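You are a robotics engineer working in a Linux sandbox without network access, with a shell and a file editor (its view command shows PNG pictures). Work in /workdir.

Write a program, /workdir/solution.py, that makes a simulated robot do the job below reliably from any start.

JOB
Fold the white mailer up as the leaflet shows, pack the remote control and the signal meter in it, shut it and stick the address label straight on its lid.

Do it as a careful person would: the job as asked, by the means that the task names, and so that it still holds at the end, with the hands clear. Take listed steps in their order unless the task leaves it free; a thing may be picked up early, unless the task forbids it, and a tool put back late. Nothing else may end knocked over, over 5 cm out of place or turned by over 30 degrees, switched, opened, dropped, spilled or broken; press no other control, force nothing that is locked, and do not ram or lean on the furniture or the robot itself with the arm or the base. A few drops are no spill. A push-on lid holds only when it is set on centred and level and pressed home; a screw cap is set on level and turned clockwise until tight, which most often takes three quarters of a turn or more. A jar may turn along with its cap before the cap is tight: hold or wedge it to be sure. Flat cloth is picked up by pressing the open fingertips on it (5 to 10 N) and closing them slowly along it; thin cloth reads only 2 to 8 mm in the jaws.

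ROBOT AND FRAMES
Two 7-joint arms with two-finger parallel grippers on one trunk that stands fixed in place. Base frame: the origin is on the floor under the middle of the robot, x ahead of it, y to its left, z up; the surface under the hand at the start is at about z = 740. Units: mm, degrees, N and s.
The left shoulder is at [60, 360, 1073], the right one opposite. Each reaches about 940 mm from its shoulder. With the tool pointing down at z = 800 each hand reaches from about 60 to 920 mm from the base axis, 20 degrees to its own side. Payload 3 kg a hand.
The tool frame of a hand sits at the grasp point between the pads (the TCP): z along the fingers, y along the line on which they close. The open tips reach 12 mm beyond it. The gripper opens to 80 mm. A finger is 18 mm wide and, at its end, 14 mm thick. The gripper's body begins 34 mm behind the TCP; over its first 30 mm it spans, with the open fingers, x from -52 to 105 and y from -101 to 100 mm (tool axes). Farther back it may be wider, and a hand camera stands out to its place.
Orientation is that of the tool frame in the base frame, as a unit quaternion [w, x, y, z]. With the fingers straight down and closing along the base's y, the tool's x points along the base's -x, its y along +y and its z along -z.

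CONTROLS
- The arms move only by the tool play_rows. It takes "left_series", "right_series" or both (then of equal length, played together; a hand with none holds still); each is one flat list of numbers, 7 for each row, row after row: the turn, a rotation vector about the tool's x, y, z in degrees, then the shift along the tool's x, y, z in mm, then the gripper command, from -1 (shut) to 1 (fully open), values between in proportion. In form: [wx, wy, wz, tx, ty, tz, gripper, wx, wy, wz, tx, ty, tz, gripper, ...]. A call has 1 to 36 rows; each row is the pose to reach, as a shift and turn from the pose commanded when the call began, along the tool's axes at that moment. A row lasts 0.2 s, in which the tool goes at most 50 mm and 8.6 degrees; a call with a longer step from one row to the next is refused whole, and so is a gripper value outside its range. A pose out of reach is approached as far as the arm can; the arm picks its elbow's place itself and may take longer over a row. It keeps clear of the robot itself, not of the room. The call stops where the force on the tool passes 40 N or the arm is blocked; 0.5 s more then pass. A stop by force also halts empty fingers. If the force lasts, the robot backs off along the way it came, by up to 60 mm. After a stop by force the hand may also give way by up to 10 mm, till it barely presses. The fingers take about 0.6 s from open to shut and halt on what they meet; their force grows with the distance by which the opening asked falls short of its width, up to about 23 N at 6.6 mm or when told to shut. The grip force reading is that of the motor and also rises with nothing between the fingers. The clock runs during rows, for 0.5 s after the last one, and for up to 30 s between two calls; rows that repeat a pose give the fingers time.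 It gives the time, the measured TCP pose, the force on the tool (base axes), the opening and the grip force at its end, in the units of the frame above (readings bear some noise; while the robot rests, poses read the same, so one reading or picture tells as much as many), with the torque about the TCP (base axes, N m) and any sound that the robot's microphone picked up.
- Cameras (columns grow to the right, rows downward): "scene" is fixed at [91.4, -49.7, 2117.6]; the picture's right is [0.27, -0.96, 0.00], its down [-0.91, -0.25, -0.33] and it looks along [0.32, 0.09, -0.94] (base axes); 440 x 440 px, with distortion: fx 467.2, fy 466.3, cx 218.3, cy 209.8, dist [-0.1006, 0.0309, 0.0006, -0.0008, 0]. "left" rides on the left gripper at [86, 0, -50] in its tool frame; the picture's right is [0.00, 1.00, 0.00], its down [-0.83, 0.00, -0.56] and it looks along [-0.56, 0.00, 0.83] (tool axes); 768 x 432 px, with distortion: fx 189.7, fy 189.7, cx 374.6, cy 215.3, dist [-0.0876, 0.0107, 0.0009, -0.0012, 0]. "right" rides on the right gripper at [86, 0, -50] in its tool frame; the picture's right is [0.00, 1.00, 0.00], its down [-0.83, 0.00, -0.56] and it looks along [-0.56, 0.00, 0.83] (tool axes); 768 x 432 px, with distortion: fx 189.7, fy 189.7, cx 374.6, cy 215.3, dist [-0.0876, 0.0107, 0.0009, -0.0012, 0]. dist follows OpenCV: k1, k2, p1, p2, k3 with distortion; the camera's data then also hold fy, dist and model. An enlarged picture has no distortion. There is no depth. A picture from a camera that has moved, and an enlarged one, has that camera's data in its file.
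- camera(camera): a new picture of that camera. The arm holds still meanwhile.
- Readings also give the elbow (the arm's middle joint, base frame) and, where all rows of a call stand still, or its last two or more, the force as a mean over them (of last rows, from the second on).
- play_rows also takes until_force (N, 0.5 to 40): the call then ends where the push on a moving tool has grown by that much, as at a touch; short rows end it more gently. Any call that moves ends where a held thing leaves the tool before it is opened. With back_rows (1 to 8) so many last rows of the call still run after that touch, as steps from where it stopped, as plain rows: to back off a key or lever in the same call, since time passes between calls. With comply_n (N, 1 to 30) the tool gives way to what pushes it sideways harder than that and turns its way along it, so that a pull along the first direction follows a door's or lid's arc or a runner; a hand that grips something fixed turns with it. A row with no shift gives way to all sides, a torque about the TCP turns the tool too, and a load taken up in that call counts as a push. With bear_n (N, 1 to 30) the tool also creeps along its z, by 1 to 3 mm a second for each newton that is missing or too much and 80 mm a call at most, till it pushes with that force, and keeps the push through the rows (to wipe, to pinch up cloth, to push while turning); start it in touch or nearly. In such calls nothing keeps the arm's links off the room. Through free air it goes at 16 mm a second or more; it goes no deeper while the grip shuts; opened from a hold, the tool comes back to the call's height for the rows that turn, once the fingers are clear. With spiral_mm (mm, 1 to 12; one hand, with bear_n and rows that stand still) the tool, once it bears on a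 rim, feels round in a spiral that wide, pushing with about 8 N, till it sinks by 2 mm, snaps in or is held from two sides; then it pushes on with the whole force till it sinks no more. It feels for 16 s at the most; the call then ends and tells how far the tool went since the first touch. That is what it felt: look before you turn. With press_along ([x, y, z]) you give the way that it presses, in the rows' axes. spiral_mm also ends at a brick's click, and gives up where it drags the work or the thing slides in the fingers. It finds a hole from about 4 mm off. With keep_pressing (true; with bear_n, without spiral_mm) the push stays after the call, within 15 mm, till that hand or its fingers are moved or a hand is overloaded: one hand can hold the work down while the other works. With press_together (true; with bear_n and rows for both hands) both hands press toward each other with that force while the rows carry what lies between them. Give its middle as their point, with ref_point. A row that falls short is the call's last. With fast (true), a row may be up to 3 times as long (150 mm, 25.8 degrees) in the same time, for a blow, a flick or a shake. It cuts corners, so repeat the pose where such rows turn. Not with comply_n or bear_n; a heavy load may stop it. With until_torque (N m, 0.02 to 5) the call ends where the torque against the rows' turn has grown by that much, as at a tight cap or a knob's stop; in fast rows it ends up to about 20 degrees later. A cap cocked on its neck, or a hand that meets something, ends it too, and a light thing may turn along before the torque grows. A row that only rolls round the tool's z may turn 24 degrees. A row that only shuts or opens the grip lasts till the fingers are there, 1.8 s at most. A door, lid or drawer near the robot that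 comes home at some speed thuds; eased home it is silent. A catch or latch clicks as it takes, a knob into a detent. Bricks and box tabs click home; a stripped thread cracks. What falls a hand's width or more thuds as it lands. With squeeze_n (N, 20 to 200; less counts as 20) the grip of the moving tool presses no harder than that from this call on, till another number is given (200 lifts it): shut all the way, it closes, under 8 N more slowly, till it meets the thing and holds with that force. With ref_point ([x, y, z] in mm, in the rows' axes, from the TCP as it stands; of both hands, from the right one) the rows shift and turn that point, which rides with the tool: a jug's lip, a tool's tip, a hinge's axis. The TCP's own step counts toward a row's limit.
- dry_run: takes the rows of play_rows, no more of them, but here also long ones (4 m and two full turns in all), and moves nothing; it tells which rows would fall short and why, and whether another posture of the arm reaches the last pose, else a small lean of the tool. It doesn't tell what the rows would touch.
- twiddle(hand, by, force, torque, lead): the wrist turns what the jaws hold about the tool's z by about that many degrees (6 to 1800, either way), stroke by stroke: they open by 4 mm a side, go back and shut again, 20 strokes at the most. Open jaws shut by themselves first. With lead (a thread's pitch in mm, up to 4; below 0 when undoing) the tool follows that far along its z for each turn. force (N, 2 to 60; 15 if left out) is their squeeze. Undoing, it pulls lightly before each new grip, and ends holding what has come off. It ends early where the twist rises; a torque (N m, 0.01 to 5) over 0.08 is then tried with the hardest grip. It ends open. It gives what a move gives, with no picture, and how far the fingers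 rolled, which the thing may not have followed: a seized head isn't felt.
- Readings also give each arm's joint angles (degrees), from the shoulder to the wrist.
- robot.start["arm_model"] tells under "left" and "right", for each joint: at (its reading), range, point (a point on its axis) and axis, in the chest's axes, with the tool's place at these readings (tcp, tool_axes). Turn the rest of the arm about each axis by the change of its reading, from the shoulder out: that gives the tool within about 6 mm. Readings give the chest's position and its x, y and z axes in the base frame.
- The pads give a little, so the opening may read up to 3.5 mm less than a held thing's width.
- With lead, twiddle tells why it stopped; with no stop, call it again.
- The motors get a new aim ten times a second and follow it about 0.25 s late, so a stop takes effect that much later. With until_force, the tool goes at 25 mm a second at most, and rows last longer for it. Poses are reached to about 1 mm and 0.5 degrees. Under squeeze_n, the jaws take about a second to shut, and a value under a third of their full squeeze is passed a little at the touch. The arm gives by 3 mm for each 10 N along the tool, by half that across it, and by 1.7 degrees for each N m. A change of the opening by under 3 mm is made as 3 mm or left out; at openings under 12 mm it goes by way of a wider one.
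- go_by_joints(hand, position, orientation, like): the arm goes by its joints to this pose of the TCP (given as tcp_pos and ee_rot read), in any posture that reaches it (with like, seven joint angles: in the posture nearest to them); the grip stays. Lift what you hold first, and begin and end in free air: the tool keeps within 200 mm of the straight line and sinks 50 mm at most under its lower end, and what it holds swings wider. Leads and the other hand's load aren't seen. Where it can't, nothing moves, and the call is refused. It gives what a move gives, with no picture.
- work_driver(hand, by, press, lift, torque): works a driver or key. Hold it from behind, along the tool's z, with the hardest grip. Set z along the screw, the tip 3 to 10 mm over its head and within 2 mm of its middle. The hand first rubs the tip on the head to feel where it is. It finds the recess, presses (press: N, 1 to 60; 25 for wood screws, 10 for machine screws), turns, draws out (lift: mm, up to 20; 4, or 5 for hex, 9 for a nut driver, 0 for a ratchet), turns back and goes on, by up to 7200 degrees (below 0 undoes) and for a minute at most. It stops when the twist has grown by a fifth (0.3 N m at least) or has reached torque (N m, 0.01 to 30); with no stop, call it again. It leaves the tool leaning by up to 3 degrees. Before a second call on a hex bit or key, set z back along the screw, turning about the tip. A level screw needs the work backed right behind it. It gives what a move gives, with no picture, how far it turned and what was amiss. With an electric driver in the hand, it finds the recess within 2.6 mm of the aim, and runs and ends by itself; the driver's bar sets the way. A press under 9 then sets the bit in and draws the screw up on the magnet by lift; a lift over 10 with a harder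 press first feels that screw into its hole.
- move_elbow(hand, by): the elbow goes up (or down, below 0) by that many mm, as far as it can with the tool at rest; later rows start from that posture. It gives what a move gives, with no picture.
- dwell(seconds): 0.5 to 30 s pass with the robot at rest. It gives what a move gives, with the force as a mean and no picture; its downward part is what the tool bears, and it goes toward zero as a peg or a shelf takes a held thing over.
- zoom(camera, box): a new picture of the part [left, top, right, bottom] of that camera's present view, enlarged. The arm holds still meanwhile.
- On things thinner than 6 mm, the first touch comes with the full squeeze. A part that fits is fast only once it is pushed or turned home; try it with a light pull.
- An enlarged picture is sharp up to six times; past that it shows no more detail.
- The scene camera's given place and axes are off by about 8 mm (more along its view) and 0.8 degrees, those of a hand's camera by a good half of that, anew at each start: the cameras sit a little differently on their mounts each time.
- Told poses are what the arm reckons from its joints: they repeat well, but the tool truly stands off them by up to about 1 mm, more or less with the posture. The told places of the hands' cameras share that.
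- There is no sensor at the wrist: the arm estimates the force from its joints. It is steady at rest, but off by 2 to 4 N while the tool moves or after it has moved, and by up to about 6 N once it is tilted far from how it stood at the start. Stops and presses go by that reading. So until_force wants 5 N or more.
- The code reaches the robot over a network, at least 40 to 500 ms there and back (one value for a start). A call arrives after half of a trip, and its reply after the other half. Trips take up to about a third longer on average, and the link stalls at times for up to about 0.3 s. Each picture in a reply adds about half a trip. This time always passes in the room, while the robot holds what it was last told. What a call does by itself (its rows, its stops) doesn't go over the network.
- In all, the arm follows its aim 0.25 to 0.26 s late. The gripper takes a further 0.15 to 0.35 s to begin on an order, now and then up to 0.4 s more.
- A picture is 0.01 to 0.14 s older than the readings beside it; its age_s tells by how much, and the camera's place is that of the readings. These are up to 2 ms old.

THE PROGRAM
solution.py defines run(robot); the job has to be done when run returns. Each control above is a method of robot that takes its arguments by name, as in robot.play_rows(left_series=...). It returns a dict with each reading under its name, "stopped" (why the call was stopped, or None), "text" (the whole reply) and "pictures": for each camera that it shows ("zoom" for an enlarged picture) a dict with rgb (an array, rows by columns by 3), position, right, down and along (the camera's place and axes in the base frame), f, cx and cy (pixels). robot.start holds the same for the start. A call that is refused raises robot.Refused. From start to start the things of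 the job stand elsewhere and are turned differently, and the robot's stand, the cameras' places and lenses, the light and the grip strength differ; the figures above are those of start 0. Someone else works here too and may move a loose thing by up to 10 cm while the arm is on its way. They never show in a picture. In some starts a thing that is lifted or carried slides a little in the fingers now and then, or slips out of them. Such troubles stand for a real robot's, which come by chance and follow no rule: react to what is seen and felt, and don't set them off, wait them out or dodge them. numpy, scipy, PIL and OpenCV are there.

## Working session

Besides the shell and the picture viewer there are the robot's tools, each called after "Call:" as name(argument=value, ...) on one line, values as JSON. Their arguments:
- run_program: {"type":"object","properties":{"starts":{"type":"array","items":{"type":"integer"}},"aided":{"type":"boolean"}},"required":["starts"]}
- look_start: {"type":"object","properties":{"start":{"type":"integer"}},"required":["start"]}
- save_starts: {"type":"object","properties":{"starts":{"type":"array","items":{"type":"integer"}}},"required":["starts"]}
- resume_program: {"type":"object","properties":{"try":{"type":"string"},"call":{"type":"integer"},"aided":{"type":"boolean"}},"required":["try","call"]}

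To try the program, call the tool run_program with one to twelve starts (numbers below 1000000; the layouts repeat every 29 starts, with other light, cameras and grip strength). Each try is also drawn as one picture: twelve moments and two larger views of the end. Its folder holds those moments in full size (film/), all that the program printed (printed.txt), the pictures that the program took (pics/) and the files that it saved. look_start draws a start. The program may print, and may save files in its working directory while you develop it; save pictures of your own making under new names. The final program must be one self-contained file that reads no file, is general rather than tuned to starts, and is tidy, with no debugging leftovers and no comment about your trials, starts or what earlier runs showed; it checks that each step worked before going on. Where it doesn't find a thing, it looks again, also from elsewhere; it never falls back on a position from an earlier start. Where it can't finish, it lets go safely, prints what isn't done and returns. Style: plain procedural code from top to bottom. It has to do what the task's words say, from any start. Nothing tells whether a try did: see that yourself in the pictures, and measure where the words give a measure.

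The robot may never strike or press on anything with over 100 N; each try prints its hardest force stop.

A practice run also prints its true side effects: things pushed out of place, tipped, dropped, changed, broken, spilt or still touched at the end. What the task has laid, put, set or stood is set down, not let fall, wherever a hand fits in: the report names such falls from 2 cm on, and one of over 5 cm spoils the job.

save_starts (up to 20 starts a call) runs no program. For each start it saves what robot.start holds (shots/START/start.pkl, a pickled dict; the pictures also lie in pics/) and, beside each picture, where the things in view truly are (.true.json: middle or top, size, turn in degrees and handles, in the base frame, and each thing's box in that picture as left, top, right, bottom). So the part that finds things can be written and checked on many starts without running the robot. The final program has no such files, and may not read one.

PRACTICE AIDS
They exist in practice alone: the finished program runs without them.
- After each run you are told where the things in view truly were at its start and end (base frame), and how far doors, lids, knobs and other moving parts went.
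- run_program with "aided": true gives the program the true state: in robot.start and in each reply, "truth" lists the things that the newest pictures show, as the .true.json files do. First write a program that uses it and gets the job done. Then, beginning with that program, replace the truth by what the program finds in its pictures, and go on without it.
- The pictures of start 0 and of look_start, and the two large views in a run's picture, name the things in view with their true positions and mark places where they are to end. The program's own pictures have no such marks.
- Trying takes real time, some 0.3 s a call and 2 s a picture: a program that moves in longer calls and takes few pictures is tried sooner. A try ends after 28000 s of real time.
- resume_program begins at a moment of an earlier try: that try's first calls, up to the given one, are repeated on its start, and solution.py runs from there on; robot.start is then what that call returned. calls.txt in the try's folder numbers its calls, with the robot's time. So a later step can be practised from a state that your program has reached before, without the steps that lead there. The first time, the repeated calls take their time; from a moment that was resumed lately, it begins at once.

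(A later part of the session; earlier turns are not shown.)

```bash
cd /workdir; cat src/a_core.py src/b_vision.py
```

```text
"""Fold the white mailer, pack the remote control and the signal meter, shut it and stick the label on.

Lengths are in mm and angles in degrees. The mailer's own frame has its origin on the table under the middle
of the floor panel: u runs to the right, v toward the lid and z up. Azimuths count from u toward v.
"""
import cv2
import numpy as np
from scipy.spatial.transform import Rotation

HANDS = ("left", "right")
SIDE = {"left": -1, "right": 1}
OTHER = {"left": "right", "right": "left"}
TABLE = 740.0
DOWN = np.diag([-1.0, 1.0, -1.0])
TIP = (0, 0, 12)
CAMERA = (86, 0, -50)
SHOULDER = {"left": np.array([60, 360, 1073.0]), "right": np.array([60, -360, 1073.0])}
SQUARE = (0, 0, -90)  # a frame in which u is the robot's right and v is straight ahead
ITEMS = ("remote", "meter")

arm = {}    # the robot, its last reply, and the pose and opening asked of each hand
world = {}  # what has been measured: places, hinge angles, camera mounts, colours


class Trouble(Exception):
    """A step did not go as planned."""


# ---------------------------------------------------------------- geometry

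def turn(axis, degrees):
    return cv2.Rodrigues(np.radians(degrees) * np.array(axis, float))[0]


def spin(degrees):
    return turn((0, 0, 1), degrees)


def unit(degrees):
    return np.array([np.cos(np.radians(degrees)), np.sin(np.radians(degrees))])


def wrap(degrees, period=360):
    return (degrees + period / 2) % period - period / 2


def rectangle(u0, u1, v0, v1):
    return np.array([(u0, v0), (u1, v0), (u1, v1), (u0, v1)], float)


def place(name):
    return np.array([world[name, "x"], world[name, "y"], world[name, "yaw"]])


def set_place(name, where):
    world[name, "x"], world[name, "y"], world[name, "yaw"] = map(float, where)


def laid(outline, where):
    """An outline carried from a thing's own frame to its place on the table."""
    return np.asarray(outline, float) @ spin(where[2])[:2, :2].T + where[:2]


def point(u, v, z, where=None):
    x, y, yaw = place("box") if where is None else where
    return np.array([x, y, TABLE]) + spin(yaw) @ (u, v, z)


def along_box(vector):
    return np.asarray(vector, float) @ spin(world["box", "yaw"])


def tool(camera, tilt=0, toward=0, where=None):
    """Fingers down with the camera at an azimuth, then the tips swung by tilt toward another azimuth."""
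    yaw = world["box", "yaw"] if where is None else where[2]
    return spin(yaw) @ turn((*unit(toward - 90), 0), tilt) @ spin(camera - 180) @ DOWN


def leaning(camera, lean):
    return tool(camera, lean, camera + 180)


def at(u, v, z, axes, opening=0, spot=TIP, where=None):
    """The pose that brings a spot of the tool to a point of the mailer's frame."""
    return point(u, v, z, where) - axes @ np.array(spot, float), axes, opening


def lowest_at(u, v, z, axes, opening=0, across=0):
    """The pose that brings the lowest line of the rounded fingertips to a point."""
    return at(u, v, z + 3, axes, opening, (6 * np.clip(-20 * axes[2, 0], -1, 1), across, 9))


def mirrored(hand, azimuth):
    return azimuth if hand == "right" else 180 - azimuth


# ---------------------------------------------------------------- motion

def measured(hand):
    w, x, y, z = arm["reply"][hand + "_ee_rot"]
    return np.array(arm["reply"][hand + "_tcp_pos"], float), Rotation.from_quat([x, y, z, w]).as_matrix()


def tip(hand):
    position, axes = measured(hand)
    return along_box(position + axes @ TIP - point(0, 0, 0))


def force(hand):
    return along_box(arm["reply"][hand + "_wrist_force"])


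def width(hand):
    return arm["reply"][hand + "_width"]


def off_shoulder(hand, position, axes):
    """A position moved away from the shoulder, where the elbow cannot bend far enough for an upright hand."""
    wrist = position - 210 * axes[:, 2] - SHOULDER[hand]
    distance = np.linalg.norm(wrist[:2])
    short = 88 + np.sqrt(max(0, 210 ** 2 - wrist[2] ** 2)) - distance
    return position + np.append(wrist[:2] / distance, 0) * max(0, short) * (axes[2, 2] < -0.9)


def rows_along(hand, way, mm, degrees):
    position, axes, _ = arm[hand]
    rows = []
    for goal, goal_axes, opening in way:
        swing = Rotation.from_matrix(axes.T @ goal_axes).as_rotvec(degrees=True)
        count = int(max(1, np.ceil(np.linalg.norm(goal - position) / mm), np.ceil(np.linalg.norm(swing) / degrees)))
        for part in np.arange(1, count + 1) / count:
            turned = axes @ turn(swing, part)
            rows.append((off_shoulder(hand, position + (goal - position) * part, turned), turned, opening))
        position, axes = goal, goal_axes
    return rows


def move(ways, mm=40, degrees=8, slack=12, **options):
    """Play one list of poses (position, axes, opening) for each hand, at most mm and degrees a row."""
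    rows = {hand: rows_along(hand, way, mm, degrees) for hand, way in ways.items()}
    count = max(map(len, rows.values()))
    for first in range(0, count, 36):
        batch = {hand: [mine[min(k, len(mine) - 1)] for k in range(first, min(first + 36, count))]
                 for hand, mine in rows.items()}
        series = {}
        for hand, mine in batch.items():
            start, start_axes, _ = arm[hand]
            series[hand + "_series"] = [float(number) for position, axes, opening in mine for number in (
                *Rotation.from_matrix(start_axes.T @ axes).as_rotvec(degrees=True),
                *((position - start) @ start_axes), np.clip(opening / 40 - 1, -1, 1))]
        reply = arm["reply"] = arm["robot"].play_rows(**series, **options)
        arm["clicks"] += "click" in str(reply.get("heard"))
        stop = reply["stopped"]
        for hand, mine in batch.items():
            arm[hand] = (*measured(hand), mine[-1][2]) if stop or "bear_n" in options else mine[-1]
        if stop and ("left the tool" in stop or "until_force" in options):
            return False
        if stop:
            raise Trouble("a move was stopped: " + stop)
        for hand in batch:
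            if np.linalg.norm(measured(hand)[0] - arm[hand][0]) > slack:
                raise Trouble(f"the {hand} hand fell short of its aim")
    return True


def go(hand, *way, **options):
    return move({hand: way}, **options)


def shifted(hand, by=(0, 0, 0), opening=None):
    position, axes, asked = arm[hand]
    return position + by, axes, asked if opening is None else opening


def jaws(hand, opening, rows=4, **options):
    go(hand, *[shifted(hand, opening=opening)] * rows, **options)
    return width(hand)


def wait(seconds):
    arm["reply"] = arm["robot"].dwell(seconds=seconds)


def bear(hand, newtons, by=(0, 0, 0), rows=6):
    """Press straight down and keep the push while the other hand works."""
    down = [float(number) for number in -arm[hand][1][2]]
    go(hand, *[shifted(hand, by)] * rows, bear_n=newtons, keep_pressing=True, press_along=down)


def lift_off(hand, by=20):
    pose = shifted(hand, (0, 0, by))
    go(hand, pose, pose, mm=15, slack=99)
    arm[hand] = (*measured(hand), pose[2])


def natural_joints(hand, position, axes):
    bearing = SIDE[hand] * np.degrees(np.arctan2(*(position - SHOULDER[hand])[1::-1]))
    camera = wrap(SIDE[hand] * np.degrees(np.arctan2(axes[1, 0], axes[0, 0])) + 90) + 90
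    return [bearing, -10, 0, 145, 0, 40, bearing - camera]


def travel(hand, pose, joints=None):
    """Go through free air by the joints, into the given posture or one with the elbow up."""
    position, axes = off_shoulder(hand, *pose[:2]), pose[1]
    x, y, z, w = Rotation.from_matrix(axes).as_quat()
    like = natural_joints(hand, position, axes) if joints is None else joints
    arm["reply"] = arm["robot"].go_by_joints(
        hand=hand, position=position.tolist(), orientation=[float(w), float(x), float(y), float(z)],
        like=[float(angle) for angle in like])
    if arm["reply"]["stopped"]:
        arm[hand] = (*measured(hand), arm[hand][2])
        raise Trouble("a move was stopped: " + arm["reply"]["stopped"])
    arm[hand] = (position, axes, arm[hand][2])


# ---------------------------------------------------------------- shapes

def both_halves(half):
    return np.array(half + [(-u, v) for u, v in half[::-1]], float)


EAR = np.array([(92.3, 54.7), (135, 54.7), (139, 58.5), (139, 92.5), (114, 107), (92.3, 108.3)])
WING = np.array([(84.5, 113), (92, 114), (100, 117.5), (108, 123.5), (116, 131.5), (124, 142), (133, 155),
                 (133, 185.5), (84.5, 203)])
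INNER = np.array([(161.8, -48.7), (217, -45.5), (217, -9), (220, -9), (220, 9), (217, 9), (217, 45.5), (161.8, 48.7)])

# Each panel of the blank: the panel it hangs on, the azimuth and distance of its crease, and its outline.
PANELS = {
    "floor": (None, 0, 0, rectangle(-95.8, 95.8, -51.5, 51.5)),
    "front": ("floor", -90, 51.5, both_halves([(92.3, -51.5), (92.3, -110.5), (10.5, -110.5), (6, -102)])),
    "back": ("floor", 90, 51.5, rectangle(-92.3, 92.3, 51.5, 110.5)),
    "lid": ("back", 90, 110.5, rectangle(-84.5, 84.5, 110.5, 210.1)),
    "tuck": ("lid", 90, 210.1, both_halves([(79, 210.1), (79, 240.5), (76, 251.5), (68, 259.5), (57, 262.5)])),
}
for side, sign in SIDE.items():
    outward = 90 - 90 * sign
    PANELS[side + " wing"] = ("lid", outward, 84.5, WING * (sign, 1))
    PANELS[side + " front ear"] = ("front", outward, 92.3, EAR * (sign, -1))
    PANELS[side + " back ear"] = ("back", outward, 92.3, EAR * (sign, 1))
    PANELS[side + " outer"] = ("floor", outward, 95.8, rectangle(95.8, 154.8, -52.6, 52.6) * (sign, 1))
    PANELS[side + " top"] = (side + " outer", outward, 154.8, rectangle(154.8, 161.8, -52.6, 52.6) * (sign, 1))
    PANELS[side + " inner"] = (side + " top", outward, 161.8, INNER * (sign, 1))

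# Length along u and v, and the heights of the underside and the top, of the other things.
SIZES = {"remote": (132, 40, 0, 16), "meter": (90, 50, 0, 17), "label": (60, 84, 75, 75), "leaflet": (420, 0, 0, 0)}

# Weights of red, green and blue, each as a multiple of the table's, that set a thing off from what is round it.
COLOURS = {"box": (-1.4, 0, 1), "remote": (-2, 0, 0), "meter": (0, 1, -1), "label": (0, 1, 0)}


def plates(name):
    """A thing as flat plates: name -> (axes, origin, outline, half thickness)."""
    axes = spin(world[name, "yaw"])
    if name != "box":
        length, breadth, low, high = SIZES[name]
        origin = point(0, 0, (low + high) / 2 + world.get((name, "rise"), 0), place(name))
        axes = axes @ turn((1, 0, 0), world.get((name, "roll"), 0)) @ turn((0, 1, 0), world.get((name, "pitch"), 0))
        return {name: (axes, origin, rectangle(-length / 2, length / 2, -breadth / 2, breadth / 2), (high - low) / 2)}
    found = {}
    for panel, (parent, azimuth, distance, outline) in PANELS.items():
        if parent is None:
            found[panel] = (axes, point(0, 0, 1.5), outline, 1.5)
            continue
        parent_axes, origin = found[parent][:2]
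        crease = np.append(distance * unit(azimuth), 0)
        fold = turn((*unit(azimuth - 90), 0), world[panel])
        found[panel] = (parent_axes @ fold, origin + parent_axes @ (crease - fold @ crease), outline, 1.5)
    return found


def rim(outline, spacing=5):
    """Points along an outline, and the direction out of it at each."""
    ahead = np.roll(outline, -1, axis=0)
    sense = np.sign(np.sum(outline[:, 0] * ahead[:, 1] - outline[:, 1] * ahead[:, 0]))
    points, normals = [], []
    for start, step in zip(outline, ahead - outline):
        length = np.linalg.norm(step)
        count = int(length // spacing)
        for k in range(count):
            points.append([*(start + step * (k + 0.5) / count), 0])
            normals.append([sense * step[1] / length, -sense * step[0] / length, 0])
    return np.array(points), np.array(normals)


# ---------------------------------------------------------------- pictures

def as_view(hand, picture):
    """A hand camera's picture, with the tool's axes and its colours as multiples of the table's."""
    axes = measured(hand)[1]
    view = dict(picture, hand=hand, tool=axes,
                lens=axes.T @ np.array([picture["right"], picture["down"], picture["along"]]).T)
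    if (hand, "wood") not in world:
        grid = np.stack(np.meshgrid(np.arange(380, 700, 4.0), np.arange(-400, 450, 4.0), [TABLE]), -1)[:, :, 0]
        colours = sample(picture["rgb"], project(view, grid))[in_sight(view, grid)] + 1.0
        warmth = colours[:, 0] / colours[:, 2]
        world[hand, "wood"] = np.median(colours[warmth > np.percentile(warmth, 55)], axis=0)
    view["tones"] = (picture["rgb"] / world[hand, "wood"]).astype(np.float32)
    return view


def rays(view, points):
    mount = [world[view["hand"], k] for k in range(6)]
    return ((points - view["position"]) @ view["tool"] - mount[:3]) @ turn(mount[3:], 1) @ view["lens"]


def project(view, points):
    ray = rays(view, points)
    depth = np.maximum(ray[..., 2], 0.3 * np.hypot(ray[..., 0], ray[..., 1]) + 1e-6)
    x, y = ray[..., 0] / depth, ray[..., 1] / depth
    if "dist" in view:
        k1, k2, p1, p2, k3 = view["dist"]
        square = x * x + y * y
        scale = 1 + square * (k1 + square * (k2 + square * k3))
        x, y = (x * scale + 2 * p1 * x * y + p2 * (square + 2 * x * x),
                y * scale + 2 * p2 * x * y + p1 * (square + 2 * y * y))
    return np.stack([view["cx"] + view["f"] * x, view["cy"] + view.get("fy", view["f"]) * y], -1)


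def in_sight(view, points):
    """Which points lie inside the picture, and clear of the hand's own body and open fingers."""
    x, y, z = np.moveaxis(rays(view, points), -1, 0)
    pixels = project(view, points)
    inside = np.all((pixels > 2) & (pixels < np.array(view["rgb"].shape[1::-1]) - 3), axis=-1)
    fingers = (y > 0.27 * z) & (abs(x) > 0.33 * z) & (abs(x) < 0.55 * z + y)
    return inside & (z > 0.33 * np.hypot(x, y)) & (y < 0.72 * z) & ~fingers


def sample(image, pixels):
    return cv2.remap(image, pixels.astype(np.float32), None, cv2.INTER_LINEAR, borderMode=cv2.BORDER_REPLICATE)


def wide_view(hand):
    world[hand, "lens"] = as_view(hand, arm["robot"].camera(camera=hand)["pictures"][hand])
    return world[hand, "lens"]


def corners(shape):
    return np.vstack([origin + outline @ axes[:, :2].T + face * half * axes[:, 2]
                      for axes, origin, outline, half in shape.values() for face in (-1, 1)])


def silhouette(view, shape, scale=1.0):
    """The pixels that a shape covers."""
    mask = np.zeros([int(size * scale) for size in view["rgb"].shape[:2]], np.uint8)
    for axes, origin, outline, half in shape.values():
        faces = origin + outline @ axes[:, :2].T + np.array([-half, half])[:, None, None] * axes[:, 2]
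        pixels = np.int32(((project(view, faces) + 0.5) * scale - 0.5) * 16)
        cv2.fillConvexPoly(mask, cv2.convexHull(pixels.reshape(-1, 2)), 1, shift=4)
    return mask


def outline_marks(view, shape):
    """Points of a shape that lie on its silhouette: plate, place in the plate, pixel, way out, pixels a mm."""
    mask = silhouette(view, shape)
    marks = []
    for name, (axes, origin, outline, half) in shape.items():
        points, normals = rim(outline)
        middle = origin + points @ axes.T
        pixels = project(view, middle)
        run = project(view, middle + np.cross(normals, (0, 0, 1)) @ axes.T) - pixels
        out = run[:, ::-1] * (1, -1) / (np.linalg.norm(run, axis=1, keepdims=True) + 1e-9)
        out *= np.sign(np.sum(out * (project(view, middle + normals @ axes.T) - pixels), axis=1, keepdims=True))
        points[:, 2] = half * np.sign(np.sum(out * (project(view, middle + axes[:, 2]) - pixels), axis=1))
        edge = origin + points @ axes.T
        pixels = project(view, edge)
        scale = view["f"] / np.linalg.norm(edge - view["position"], axis=1)
        beyond = pixels[:, None] + out[:, None] * (1.5 + scale[:, None, None] * np.array([[0.5], [3.0]]))
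        free = (sample(mask, np.round(beyond)).max(axis=1) == 0) & in_sight(view, edge)
        marks += [(name, *mark) for mark in zip(points[free], pixels[free], out[free], scale[free])]
    return [np.array(column) for column in zip(*marks)]


def edge_offsets(image, pixels, out, scale, reach):
    """How far out from each mark, in mm, the image falls most steeply, and by how much it falls there."""
    steps = np.linspace(-1, 1, 41) * (reach * scale[:, None] + 2.5)
    sideways = out[:, None, ::-1] * (1, -1) * scale[:, None, None]
    line = pixels[:, None] + steps[..., None] * out[:, None]
    fall = sum(sample(image, line + k * sideways - out[:, None]) - sample(image, line + k * sideways + out[:, None])
               for k in (-1.5, 0, 1.5)) / 3
    best = np.argmax((fall * np.exp(-np.linspace(-0.8, 0.8, 41) ** 2))[:, 3:-3], axis=1) + 3
    rows = np.arange(len(best))
    near = best[:, None] + np.arange(-3, 4)
    weight = np.maximum(fall[rows[:, None], near] - 0.7 * fall[rows, best][:, None], 0) + 1e-9
    return np.sum(weight * steps[rows[:, None], near], axis=1) / weight.sum(axis=1) / scale, fall[rows, best]


def fit_edges(views, name, spread, reaches=(10, 6, 4, 2.5, 1.5, 1.5)):
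    """Adjust the entries of world named in spread till the thing's outline lies on the edges in the views.

    Returns, for each plate, how many of its marks were looked for and how many lay on an edge.
    """
    keys = list(spread)
    before, sigma = np.array([world[key] for key in keys]), np.array([spread[key] for key in keys], float)
    images = [cv2.GaussianBlur(view["tones"] @ np.float32(COLOURS[name]), (0, 0), 0.8) for view in views]
    tally = {}
    for reach in reaches:
        shape = plates(name)
        seen = [(view, marks, *edge_offsets(image, *marks[2:], reach))
                for view, image in zip(views, images) if (marks := outline_marks(view, shape))]
        if not seen:
            return {}
        offsets, falls = (np.concatenate([entry[k] for entry in seen]) for k in (2, 3))
        slopes = []
        for key in keys:
            world[key] += 0.1
            shape = plates(name)
            slope = []
            for view, (owners, points, pixels, out, scale), _, _ in seen:
                moved = np.empty_like(points)
                for plate, (axes, origin, _, _) in shape.items():
                    moved[owners == plate] = origin + points[owners == plate] @ axes.T
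                slope.append(np.sum((project(view, moved) - pixels) * out, axis=1) / scale / 0.1)
            slopes.append(np.concatenate(slope))
            world[key] -= 0.1
        slopes = np.array(slopes).T
        now, step = np.array([world[key] for key in keys]), np.zeros(len(keys))
        for tolerance in np.array([1, 0.6, 0.4, 0.3]) * max(reach, 2):
            weight = np.clip(falls / 0.2 - 0.4, 0, 1) / (1 + ((offsets - slopes @ step) / tolerance) ** 2) ** 2
            step = np.linalg.solve(slopes.T * weight @ slopes + np.diag(sigma ** -2),
                                   slopes.T * weight @ offsets + (before - now) / sigma ** 2)
        world.update(zip(keys, now + step))
        owners = np.concatenate([entry[1][0] for entry in seen])
        good = (abs(offsets - slopes @ step) < 1.5) & (falls > 0.12)
        tally = {plate: (np.sum(owners == plate), np.sum(good[owners == plate])) for plate in shape}
    return tally


def share(tally, *names):
    """The share of the marks of these plates, or of all, that lay on an edge."""
    sought, found = np.sum([(0, 0)] + [tally[name] for name in names or tally if name in tally], axis=0)
    return found / max(sought, 5)


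def loose(name, mm, degrees):
    return {(name, "x"): mm, (name, "y"): mm, (name, "yaw"): degrees}


# ---------------------------------------------------------------- finding things on the table

CELL = 4.0
GRID = np.stack(np.meshgrid(np.arange(60, 1160, CELL), np.arange(-760, 840, CELL), indexing="ij"), -1)


def cells(points):
    """Column and row of the table's map for points (x, y)."""
    return ((np.asarray(points)[..., :2] - GRID[0, 0]) / CELL)[..., ::-1]


def likeness(tones, kind):
    """From 0 to 1: how much each pixel looks like a kind of surface."""
    red, green, blue = np.moveaxis(tones + 0.02, -1, 0)
    grey = np.clip(np.log(blue / red) / 0.2 - 1.25, 0, 1)
    if kind == "card":
        return grey * np.clip(green / 0.4 - 3, 0, 1)
    if kind == "dark":
        return grey * np.clip(5 - red / 0.2, 0, 1)
    if kind == "yellow":
        return np.clip(np.log(green / blue) / 0.2 - 1.3, 0, 1)
    if kind == "wood":
        return np.clip(3 - np.maximum(abs(np.log(blue / red)), 2 * abs(np.log(green / red))) / 0.12, 0, 1)
    if kind == "shade":
        return np.clip(green / 4, 0, 1)
    return grey


def standing(*names):
    """The feeder and the leaflet as plates, a little larger than they are."""
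    shape = {}
    if "label" in names:
        shape["feeder"] = (spin(world["label", "yaw"]), point(0, 0, 40, place("label")), rectangle(-70, 70, -50, 110), 42)
    if "leaflet" in names:
        shape["leaflet"] = (spin(world["leaflet", "yaw"]) @ turn((1, 0, 0), 54), point(0, 0, 0, place("leaflet")),
                            rectangle(-220, 220, 0, 340), 8)
    return shape


def table_map(views, kind, height, behind=()):
    """A map of a level plane over the table: the mean likeness in the views that show it, one half where none does."""
    points = np.dstack([GRID, np.full(GRID.shape[:2], TABLE + height)])
    total, weight = np.full(GRID.shape[:2], 0.5e-6), 1e-6
    for view in views:
        steepness = (view["position"][2] - TABLE) / np.linalg.norm(points - view["position"], axis=-1)
        pixels = project(view, points)
        trust = in_sight(view, points) * steepness ** 4 * (sample(silhouette(view, standing(*behind)), pixels) == 0)
        total += trust * likeness(sample(view["tones"], pixels), kind)
        weight += trust
    return np.float32(total / weight)


def stencil(outlines, yaw, grow=0, radius=300):
    """Outlines turned by yaw and grown by some mm, drawn round the middle of a square of map cells."""
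    size = int(radius / CELL)
    mask = np.zeros((2 * size + 1, 2 * size + 1), np.uint8)
    for outline in outlines:
        cv2.fillPoly(mask, [np.int32((laid(outline, (0, 0, yaw))[:, ::-1] / CELL + size) * 16)], 1, shift=4)
    if grow:
        mask = cv2.distanceTransform(1 - mask, cv2.DIST_L2, 5) <= grow / CELL
    return np.float32(mask)


def best_match(terms, yaws, radius, allowed=True):
    """The place where the sum of some terms (map, weight, outlines, rim's breadth or 0 for the inside) is highest."""
    best = (-np.inf, None)
    for yaw in yaws:
        score = 0
        for image, weight, outlines, breadth in terms:
            mask = stencil(outlines, yaw, radius=radius)
            if breadth:
                mask = stencil(outlines, yaw, breadth, radius) - mask
            score = score + weight * cv2.filter2D(image, -1, mask / mask.sum())
        score = np.where(allowed, score, -np.inf)
        cell = np.unravel_index(np.argmax(score), score.shape)
        if score[cell] > best[0]:
            best = (score[cell], (*GRID[cell], yaw))
    return best


BLANK = [panel[3] for panel in PANELS.values()]
FEEDER = rectangle(-60, 60, -20, 100)
LEAFLET = rectangle(-210, 210, 0, 195)


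def footprint(name):
    length, breadth = SIZES[name][:2]
    return {"label": FEEDER, "leaflet": LEAFLET}.get(name, rectangle(-length / 2, length / 2, -breadth / 2, breadth / 2))


def covered(outlines, where, grow=0):
    """The cells of the map that some outlines cover at a place."""
    mask = np.zeros(GRID.shape[:2], np.uint8)
    for outline in outlines:
        cv2.fillPoly(mask, [np.int32(cells(laid(outline, where)) * 16)], 1, shift=4)
    return cv2.distanceTransform(1 - mask, cv2.DIST_L2, 5) <= grow / CELL


def find_table(views):
    """Note the two ends of the wooden top, and its front edge, where it gives way to the lighter floor."""
    wood = np.mean(table_map(views, "wood", 0)[abs(GRID[:, 0, 0] - 700) < 160], axis=0)
    gain, across = np.cumsum(wood - 0.3), GRID[0, :, 1]
    world["ends"] = (across[np.argmin(gain[across < 0])], across[np.argmax(gain)])
    ahead = (GRID[:, 0, 0] > 200) & (GRID[:, 0, 0] < 480)
    shade = table_map(views, "shade", 0)[ahead][:, abs(across - np.mean(world["ends"])) < 520]
    world["edge"] = GRID[ahead][np.argmax(np.median(shade[:-4] - shade[4:], axis=1)) + 2, 0, 0]


def on_table(margin=0):
    return ((GRID[..., 0] > world["edge"] + margin) & (GRID[..., 0] < world["edge"] + 660 - margin)
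            & (GRID[..., 1] > world["ends"][0] + margin) & (GRID[..., 1] < world["ends"][1] - margin))


def plan_view():
    """The outlines of the mailer's panels from above, in its own frame, as it is folded now."""
    outlines = []
    for axes, origin, outline, _ in plates("box").values():
        outlines.append(along_box(origin + outline @ axes[:, :2].T - point(0, 0, 0))[:, :2])
    return outlines


def find(views, name, near=None):
    """Search the views for a thing, anywhere or near a point, and note its place. Tells whether it was there."""
    allowed = on_table(-20)
    if near is not None:
        allowed = allowed & (np.linalg.norm(GRID - near[:2], axis=-1) < 170)
    if name == "box":
        card = table_map(views, "card", corners(plates("box"))[:, 2].mean() - TABLE)
        terms = [(card, 1, plan_view(), 0), (card, -1, plan_view(), 24)]
        yaws, radius, enough = range(-180, 180, 5), 320, 0.5
    elif name == "leaflet":
        paper = table_map(views, "grey", 0) * ~covered(plan_view(), place("box"), 6)
        foot, beside = rectangle(-215, 215, 0, 40), rectangle(222, 260, 0, 40)
        terms = [(paper, 1, [foot], 0), (paper, -1, [-foot], 0), (paper, -0.3, [beside, beside * (-1, 1)], 0),
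                 (table_map(views, "card", 0), 0.3, [foot + (0, 60)], 0)]
        yaws, radius, enough = range(-120, -59, 2), 280, 0.7
    elif name == "label":
        card, dark = table_map(views, "card", 75), table_map(views, "dark", 75)
        sheet, beside = rectangle(-30, 30, -42, 42), rectangle(36, 52, -10, 90)
        terms = [(card, 1, [sheet], 0), (card, -1, [sheet], 12),
                 (dark, 1, [beside, beside * (-1, 1), rectangle(-36, 36, 50, 90)], 0)]
        yaws, radius, enough = range(-180, 180, 5), 120, 1.2
    else:
        own, wood = (table_map(views, kind, 14, ("label", "leaflet"))
                     for kind in ("dark" if name == "remote" else "yellow", "wood"))
        body = [footprint(name)]
        terms = [(own, 1, body, 0), (own, -1, body, 20), (wood, -0.5, body, 0)]
        yaws, radius, enough = range(-90, 90, 5), 100, 0.3 if name == "remote" else 0.25
        allowed = allowed & ~covered(plan_view(), place("box"), 0 if world["front"] < 60 else 12)
    score, where = best_match(terms, yaws, radius, allowed)
    world[name, "score"] = score
    if score > enough:
        set_place(name, where)
    return score > enough


def close_view(hand, name, margin=30):
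    """An enlarged picture of a thing, from where the hand is."""
    position, axes = measured(hand)
    lens = dict(world[hand, "lens"], position=position + axes @ CAMERA, tool=axes)
    points = corners(plates(name))
    pixels = project(lens, points)
    border = margin * lens["f"] / np.linalg.norm(points - lens["position"], axis=1).min()
    size = np.array(lens["rgb"].shape[1::-1])
    low = np.clip(pixels.min(axis=0) - border, 0, size - 60)
    high = np.clip(pixels.max(axis=0) + border, low + 60, size)
    box = [int(number) for number in (*low, *high)]
    return as_view(hand, arm["robot"].zoom(camera=hand, box=box)["pictures"]["zoom"])


def search(views, choices):
    """Set each of some entries of world in turn to the choice at which the mailer best covers the card in the views."""
    scores = []
    for view in views:
        size = tuple(int(length * 0.25) for length in view["rgb"].shape[1::-1])
        grey = cv2.resize(likeness(view["tones"], "grey"), size, interpolation=cv2.INTER_AREA)
        area = (np.linalg.norm(view["position"] - point(0, 0, 0)) / (0.25 * view["f"])) ** 2
        scores.append(np.where(silhouette(view, standing("label", "leaflet"), 0.25), -0.5, 2 * grey - 1) * area)
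    for key, values in choices.items():
        expected, totals = world[key], []
        for world[key] in values:
            shape = plates("box")
            totals.append(sum(np.sum(score * silhouette(view, shape, 0.25)) for view, score in zip(views, scores))
                          - 4 * abs(world[key] - expected))
        world[key] = float(values[np.argmax(totals)])


def round_about(mm, degrees):
    """Choices for the mailer's place, in steps from the present one."""
    return {key: world[key] + step * np.arange(-4, 5) for key, step in loose("box", mm, degrees).items()}
```

```bash
cd /workdir; cat src/c_look.py src/d_plan.py
```

```text
# ---------------------------------------------------------------- looking

def rise(height=200):
    """Take both hands straight up to a height above the table."""
    ways = {hand: [shifted(hand, (0, 0, TABLE + height - arm[hand][0][2]))]
            for hand in HANDS if arm[hand][0][2] < TABLE + height - 5}
    if ways:
        move(ways, slack=60)


def watching(hand, x, y, z=330, camera=270, tilt=15):
    """The pose that holds a hand's camera over a point of the table."""
    return at(-y, x, z, tool(mirrored(hand, camera), tilt, 270, SQUARE), 80, CAMERA, SQUARE)


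def aside(hand):
    return watching(hand, 440, -SIDE[hand] * 340)


def bring_hands(poses):
    """Take both hands through free air to two poses, the one whose way is clearer first."""
    rise()
    room = {hand: np.linalg.norm(poses[hand][0][:2] - arm[OTHER[hand]][0][:2]) for hand in HANDS}
    first, second = sorted(HANDS, key=room.get, reverse=True)
    try:
        travel(first, poses[first])
    except arm["robot"].Refused:
        travel(second, aside(second))
        travel(first, poses[first])
    travel(second, poses[second])
    move({hand: [poses[hand]] * 3 for hand in HANDS})


def overhead(camera=270, tilt=15, apart=135, ahead=-35, z=330):
    """Poses that hold the two cameras left and right above the middle of the mailer."""
    points = corners(plates("box"))
    x, y, _ = (points.min(axis=0) + points.max(axis=0)) / 2
    return {hand: watching(hand, x + ahead, y - SIDE[hand] * apart, z, camera, tilt) for hand in HANDS}


def look(**hinges):
    """Measure the mailer from above. Hinges that may stand anywhere are given with the angles to try."""
    bring_hands(overhead())
    hinges = {name.replace("_", " "): angles for name, angles in hinges.items()}
    spread = {name: 20 if name in hinges else 3 for name in PANELS if name != "floor"}
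    before = dict(world)
    for attempt in range(3):
        if attempt:
            world.update(before)
            bring_hands(overhead(z=280 + 70 * attempt))
            views = [wide_view(hand) for hand in HANDS]
            if world["back"] < 30:
                find(views, "box", place("box") if attempt == 1 else None)
            for step in (30, 15, 15, 8):
                search(views, {**round_about(step, step / 3), **hinges})
            bring_hands(overhead())
        views = [close_view(hand, "box") for hand in HANDS]
        search(views, {**hinges, **round_about(6, 2)})
        fit_edges(views, "box", loose("box", 20, 10), (12, 6))
        search(views, hinges)
        tally = fit_edges(views, "box", {**loose("box", 10, 5), **spread}, (6, 4, 2.5, 1.5, 1.5))
        if share(tally) > 0.55:
            return tally
    raise Trouble("the mailer was not found")


def calibrate():
    """Find how the hand cameras sit on their mounts, from pictures of the flat blank taken from three sides."""
    mounts = {(hand, k): 4 if k < 3 else 0.5 for hand in HANDS for k in range(6)}
    for _ in range(3):
        views = []
        for poses in (overhead(z=270), overhead(0, 0, 250, 0, 260), overhead(90, 0, 130, 130, 290),
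                      overhead(0, 0, 220, 60, 330), overhead()):
            move({hand: [pose] for hand, pose in poses.items()})
            views += [close_view(hand, "box") for hand in HANDS]
        world.update(dict.fromkeys(mounts, 0.0))
        fit_edges(views, "box", {**loose("box", 30, 10), **mounts}, (20, 14, 10, 6, 4, 2.5, 1.5))
        if min(share(fit_edges([view], "box", loose("box", 0.01, 0.01), (2,))) for view in views) > 0.6:
            return
        world.update(dict.fromkeys(mounts, 0.0))
        find([wide_view(hand) for hand in HANDS], "box")
    raise Trouble("the flat mailer could not be measured")


def survey():
    """Find the table and everything on it."""
    views, names = [], ("box", "leaflet", "label", *ITEMS)
    for x, apart, z in ((440, 200, 400), (540, 330, 370), (360, 140, 450)):
        move({hand: [watching(hand, x, 30 - SIDE[hand] * apart, z)] for hand in HANDS})
        views += [wide_view(hand) for hand in HANDS]
        find_table(views)
        if all(find(views, name) for name in names):
            break
    else:
        raise Trouble("not all of the things were found")
    calibrate()
    find_table(views)
    for name in names[1:]:
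        find(views, name, place(name))


def relocate(hand, name):
    """Measure a loose thing from where the hand is. Tells how far it lay from where it was last seen."""
    before = place(name)
    view = wide_view(hand)
    if not find([view], name, before):
        return np.inf
    fit_edges([close_view(hand, name)], name, loose(name, 10, 8))
    return np.linalg.norm(place(name)[:2] - before[:2]) + abs(wrap(place(name)[2] - before[2], 180))


# ---------------------------------------------------------------- room to work

# The room that the card and the hands take in each stage: rectangles of the mailer's frame and their lowest height.
SIDES = (rectangle(-222, 222, -55, 55), 0)
FLAT = [SIDES, (rectangle(-140, 140, -60, 200), 0), (rectangle(-80, 80, 200, 265), 0)]
ROLLING = [SIDES, (rectangle(-100, 100, 0, 180), 45), (rectangle(0, 256, -45, -15), 0),
           (rectangle(0, 343, -63, 23), 46), (rectangle(-200, 255, -160, 80), 57)]
ZONES = {
    "front": FLAT + [(rectangle(-140, 140, -140, 0), 0), (rectangle(-160, 160, -230, 230), 25)],
    "flaps": FLAT + [(rectangle(-175, 175, 155, 185), 0), (rectangle(0, 110, 180, 372), 31),
                     (rectangle(-260, 260, 60, 222), 46)],
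    "ears": [SIDES, (rectangle(-140, 140, -60, 212), 0), (rectangle(-80, 80, 212, 236), 40),
             (rectangle(-286, 286, -104, 104), 48), (rectangle(-245, 245, -195, 195), 70)],
    "right": ROLLING,
    "left": [(outline * (-1, 1), z) for outline, z in ROLLING],
    "lid": [(rectangle(-115, 115, -200, 300), 5), (rectangle(-130, 130, -270, 360), 70)],
}
# How near to the robot the mailer may lie in each stage, for the sake of the elbows.
NEAREST = {"front": 380, "flaps": 312, "ears": 420, "right": 400, "left": 400, "lid": 400}

CORNERS = np.array([(1, -1), (1, 1), (-1, 1), (-1, -1)])

# Points on the body of a hand, its camera and its wrist, in the tool's frame.
HAND = np.array([(x, y, z) for x in (-31, 31) for y in range(-102, 103, 17) for z in (-34, -100)]
                + [(x, y, -160) for x in (-45, 45) for y in (-45, 45)]
                + [(-52, 17, -46), (-52, -17, -46), (68, 0, -57), (86, 12, -45), (86, -12, -45), (105, 0, -68)], float)


def heights(names, margin=10):
    """How high some things stand over each cell of the map, with a margin round them."""
    top = np.full(GRID.shape[:2], -1.0)
    for name in names:
        if name == "box":
            for panel, plate in plates("box").items():
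                points = corners({panel: plate})
                hull = cv2.convexHull(np.float32(points[:, :2]))[:, 0]
                top = np.maximum(top, np.where(covered([hull], (0, 0, 0), 6), points[:, 2].max() - TABLE + 1, -1))
            continue
        height = SIZES[name][3] + 5
        if name == "leaflet":
            height = np.clip(((GRID - place(name)[:2]) @ unit(world[name, "yaw"] + 90) + margin) * 1.4, 3, 275)
        top = np.maximum(top, np.where(covered([footprint(name)], place(name), margin), height, -1))
    return top


def under(image, points):
    """The values of a map under points (x, y)."""
    column, row = np.moveaxis(np.round(cells(points)).astype(int), -1, 0)
    return image[np.clip(row, 0, image.shape[0] - 1), np.clip(column, 0, image.shape[1] - 1)]


def hand_points(axes, opening):
    """Points on a hand and its fingertips, from the TCP, along the base's axes."""
    fingers = [(x, y * (opening / 2 + 13), 12) for x in (-9, 9) for y in (-1, 1)]
    return np.vstack([HAND, fingers]) @ axes.T


def collides(top, pose):
    points = pose[0] + hand_points(*pose[1:])
    return np.any(under(top, points) > points[:, 2] - TABLE)


def within_reach(hand, pose):
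    distance = np.linalg.norm((pose[0] - SHOULDER[hand])[:2])
    return 305 < distance < 820 and -195 < natural_joints(hand, *pose[:2])[6] < 105


def wrist_roll(hand, pose):
    """How far the last joint has to turn from where the hand is to a pose."""
    return abs(natural_joints(hand, *pose[:2])[6] - natural_joints(hand, *arm[hand][:2])[6])


def filled(zone):
    """Points (u, v, z) that fill a zone."""
    blocks = []
    for outline, z in zone:
        (u0, v0), (u1, v1) = outline.min(axis=0), outline.max(axis=0)
        grid = np.meshgrid(np.linspace(u0, u1, int((u1 - u0) / 25) + 2), np.linspace(v0, v1, int((v1 - v0) / 25) + 2), [z])
        blocks.append(np.stack(grid, -1).reshape(-1, 3))
    return np.vstack(blocks)


def loose_items():
    return [name for name in ITEMS if name not in world["packed"]]


def spread_over(outline, places):
    """An outline laid at each of many places."""
    places = np.array(places)
    cosine, sine = unit(places[:, 2])[..., None]
    u, v = outline[:, :2].T
    return places[:, None, :2] + np.stack([cosine * u - sine * v, sine * u + cosine * v], -1)


def crowding(stage, places, margin):
    """A cost for each of some places: what would be in the way there in a stage, or how it is too near the robot."""
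    points = filled(ZONES[stage])
    spots = spread_over(points, places)
    depths = [np.maximum(0, (under(heights(names, margin), spots) - points[:, 2]).max(axis=1))
              for names in (("label", "leaflet"), *zip(loose_items()))]
    nearest = max(world["edge"] + (110 if stage == "lid" else 62), NEAREST[stage] - 6) + margin
    return 15 * depths[0] + sum(20 * (depth > 0) for depth in depths[1:]) + 25 * np.maximum(0, nearest - places[:, 0])


def work_place(stage, start, facing):
    """A place for a stage with the mailer turned about as facing, fit for later stages if may be; or the start."""
    grid = np.meshgrid(np.arange(310, 640, 8), np.arange(-160, 260, 8), facing + np.array([-10, 0, 10]))
    places = np.vstack([np.stack(grid, -1).reshape(-1, 3), start])
    cost = (3 * abs(wrap(places[:, 2] - facing)) + 0.25 * abs(places[:, 0] - 450) + 0.003 * (places[:, 1] - 20) ** 2
            + 0.05 * np.linalg.norm(places[:, :2] - start[:2], axis=1))
    cost[:-1] += crowding(stage, places[:-1], 12) + 60
    cost[-1] += crowding(stage, places[-1:], 5)[0] + 100 * max(0, abs(wrap(start[2] - facing)) - 13)
    if np.argmin(cost) == len(cost) - 1:
        return start
    later = list(ZONES)[list(ZONES).index(stage) + 1:-1]
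    suits = np.cumprod([crowding(name, places[:-1], 12) <= 40 for name in later], axis=0)
    return places[np.argmin(cost[:-1] - 25 * np.sum(suits, axis=0))]


def between(start, goal, about=(0, 0)):
    """Places at small steps from one to another, with a point of the mailer going in a straight line."""
    first, last = laid(about, start), laid(about, goal)
    count = int(max(np.linalg.norm(last - first) / 12, abs(goal[2] - start[2]) / 3)) + 1
    yaws = np.linspace(start[2], goal[2], count + 1)[1:]
    middles = np.linspace(first, last, count + 1)[1:]
    return [np.array([*(middle - np.array(about) @ np.array([unit(yaw), unit(yaw + 90)])), yaw])
            for middle, yaw in zip(middles, yaws)]


def stances():
    """For each hand and each side for its camera, the cells of the map on which its shut fingers can stand."""
    top, found = heights(("label", "leaflet"), 14), {}
    for hand in HANDS:
        distance = np.linalg.norm(GRID - SHOULDER[hand][:2], axis=-1)
        for camera in (270, 315, 0, 240, 45):
            free = (distance > 278) & (distance < 820) & (GRID[..., 0] > 230)
            for x, y, z in hand_points(tool(mirrored(hand, camera), where=SQUARE), 0):
                free &= np.roll(top, (-round(x / CELL), -round(y / CELL)), (0, 1)) <= z + 12
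            found[hand, camera] = free
    return found


def strokes(path, stands):
    """Split a path into stretches, each made with the fingers in two opposite corners: (grips, places) each."""
    spots = spread_over(CORNERS * (154, 68), path)
    found, first = [], 0
    while first < len(path) - 1:
        options = []
        for right, left in zip(range(4), (2, 3, 0, 1)):
            apart = spots[first:, left, 1] - spots[first:, right, 1]
            grips, length = {}, len(path)
            for hand, corner in (("right", right), ("left", left)):
                runs = {camera: np.append(under(free, spots[first:, corner]) & (apart > -20), False).argmin()
                        for (owner, camera), free in stands.items() if owner == hand}
                camera = max(runs, key=runs.get)
                grips[hand] = (CORNERS[corner], tool(mirrored(hand, camera), where=SQUARE))
                length = min(length, runs[camera])
            options.append((length, apart[:length + 1].min(), grips))
        length, _, grips = max(options, key=lambda option: option[:2])
        if length < 2:
            return None
        found.append((grips, path[first:first + length]))
        first += length - 1
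    return found


def plan_slide(start, goal):
    """Strokes that take the flat blank clear of things: slide it to a free spot, turn it there, slide it on."""
    middle = (0, 45)
    outline = np.vstack([rim(panel, 14)[0] for panel in BLANK if np.ptp(panel, axis=0).min() > 14])
    gaps = [cv2.distanceTransform(np.uint8(~covered([footprint(name)], place(name))), cv2.DIST_L2, 5) * CELL
            for name in ("label", "leaflet", *loose_items())]
    gaps[1] = np.minimum(gaps[1], np.maximum(GRID[..., 0] - 180, 0))
    short, paths = wrap(goal[2] - start[2]), []
    for swing in (short, short - np.sign(short) * 360)[:1 + (abs(short) > 120)]:
        end = np.array([*goal[:2], start[2] + swing])
        paths.append([start] + between(start, end, middle))
        for x in np.arange(max(world["edge"] + 110, 380), world["leaflet", "x"] - 180, 25):
            for y in range(-100, 230, 30):
                first, second = (np.array([*((x, y) - laid(middle, (0, 0, yaw))), yaw]) for yaw in (start[2], end[2]))
                paths.append([start] + between(start, first) + between(first, second, middle) + between(second, end))
    best, stands = (np.inf, None), stances()
    for path in paths:
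        spots = spread_over(outline, path[1:])
        room = [under(gap, spots).min(axis=1) for gap in gaps]
        cost = (len(path) + sum(np.sum(np.maximum(0, 16 - gap) ** 2) / 8 for gap in room[:2])
                + sum(25 * (gap.min() < 10) for gap in room[2:]))
        if cost < best[0] and (plan := strokes(path, stands)):
            best = min(best, (cost + 10 * len(plan), plan), key=lambda option: option[0])
    if best[1] is None:
        raise Trouble("the blank cannot be taken hold of")
    return best[1]


def room_taken(stage, where, path):
    """The cells that have to be free of loose things for a stage and for the way to it."""
    taken = covered([outline for outline, z in ZONES[stage] if z < 25], where, 4)
    fingers = [rectangle(139, 174, 52, 88) * corner for corner in CORNERS if world["front"] < 60]
    for step in path:
        taken |= covered(plan_view() + fingers, step, 6)
    return taken
```

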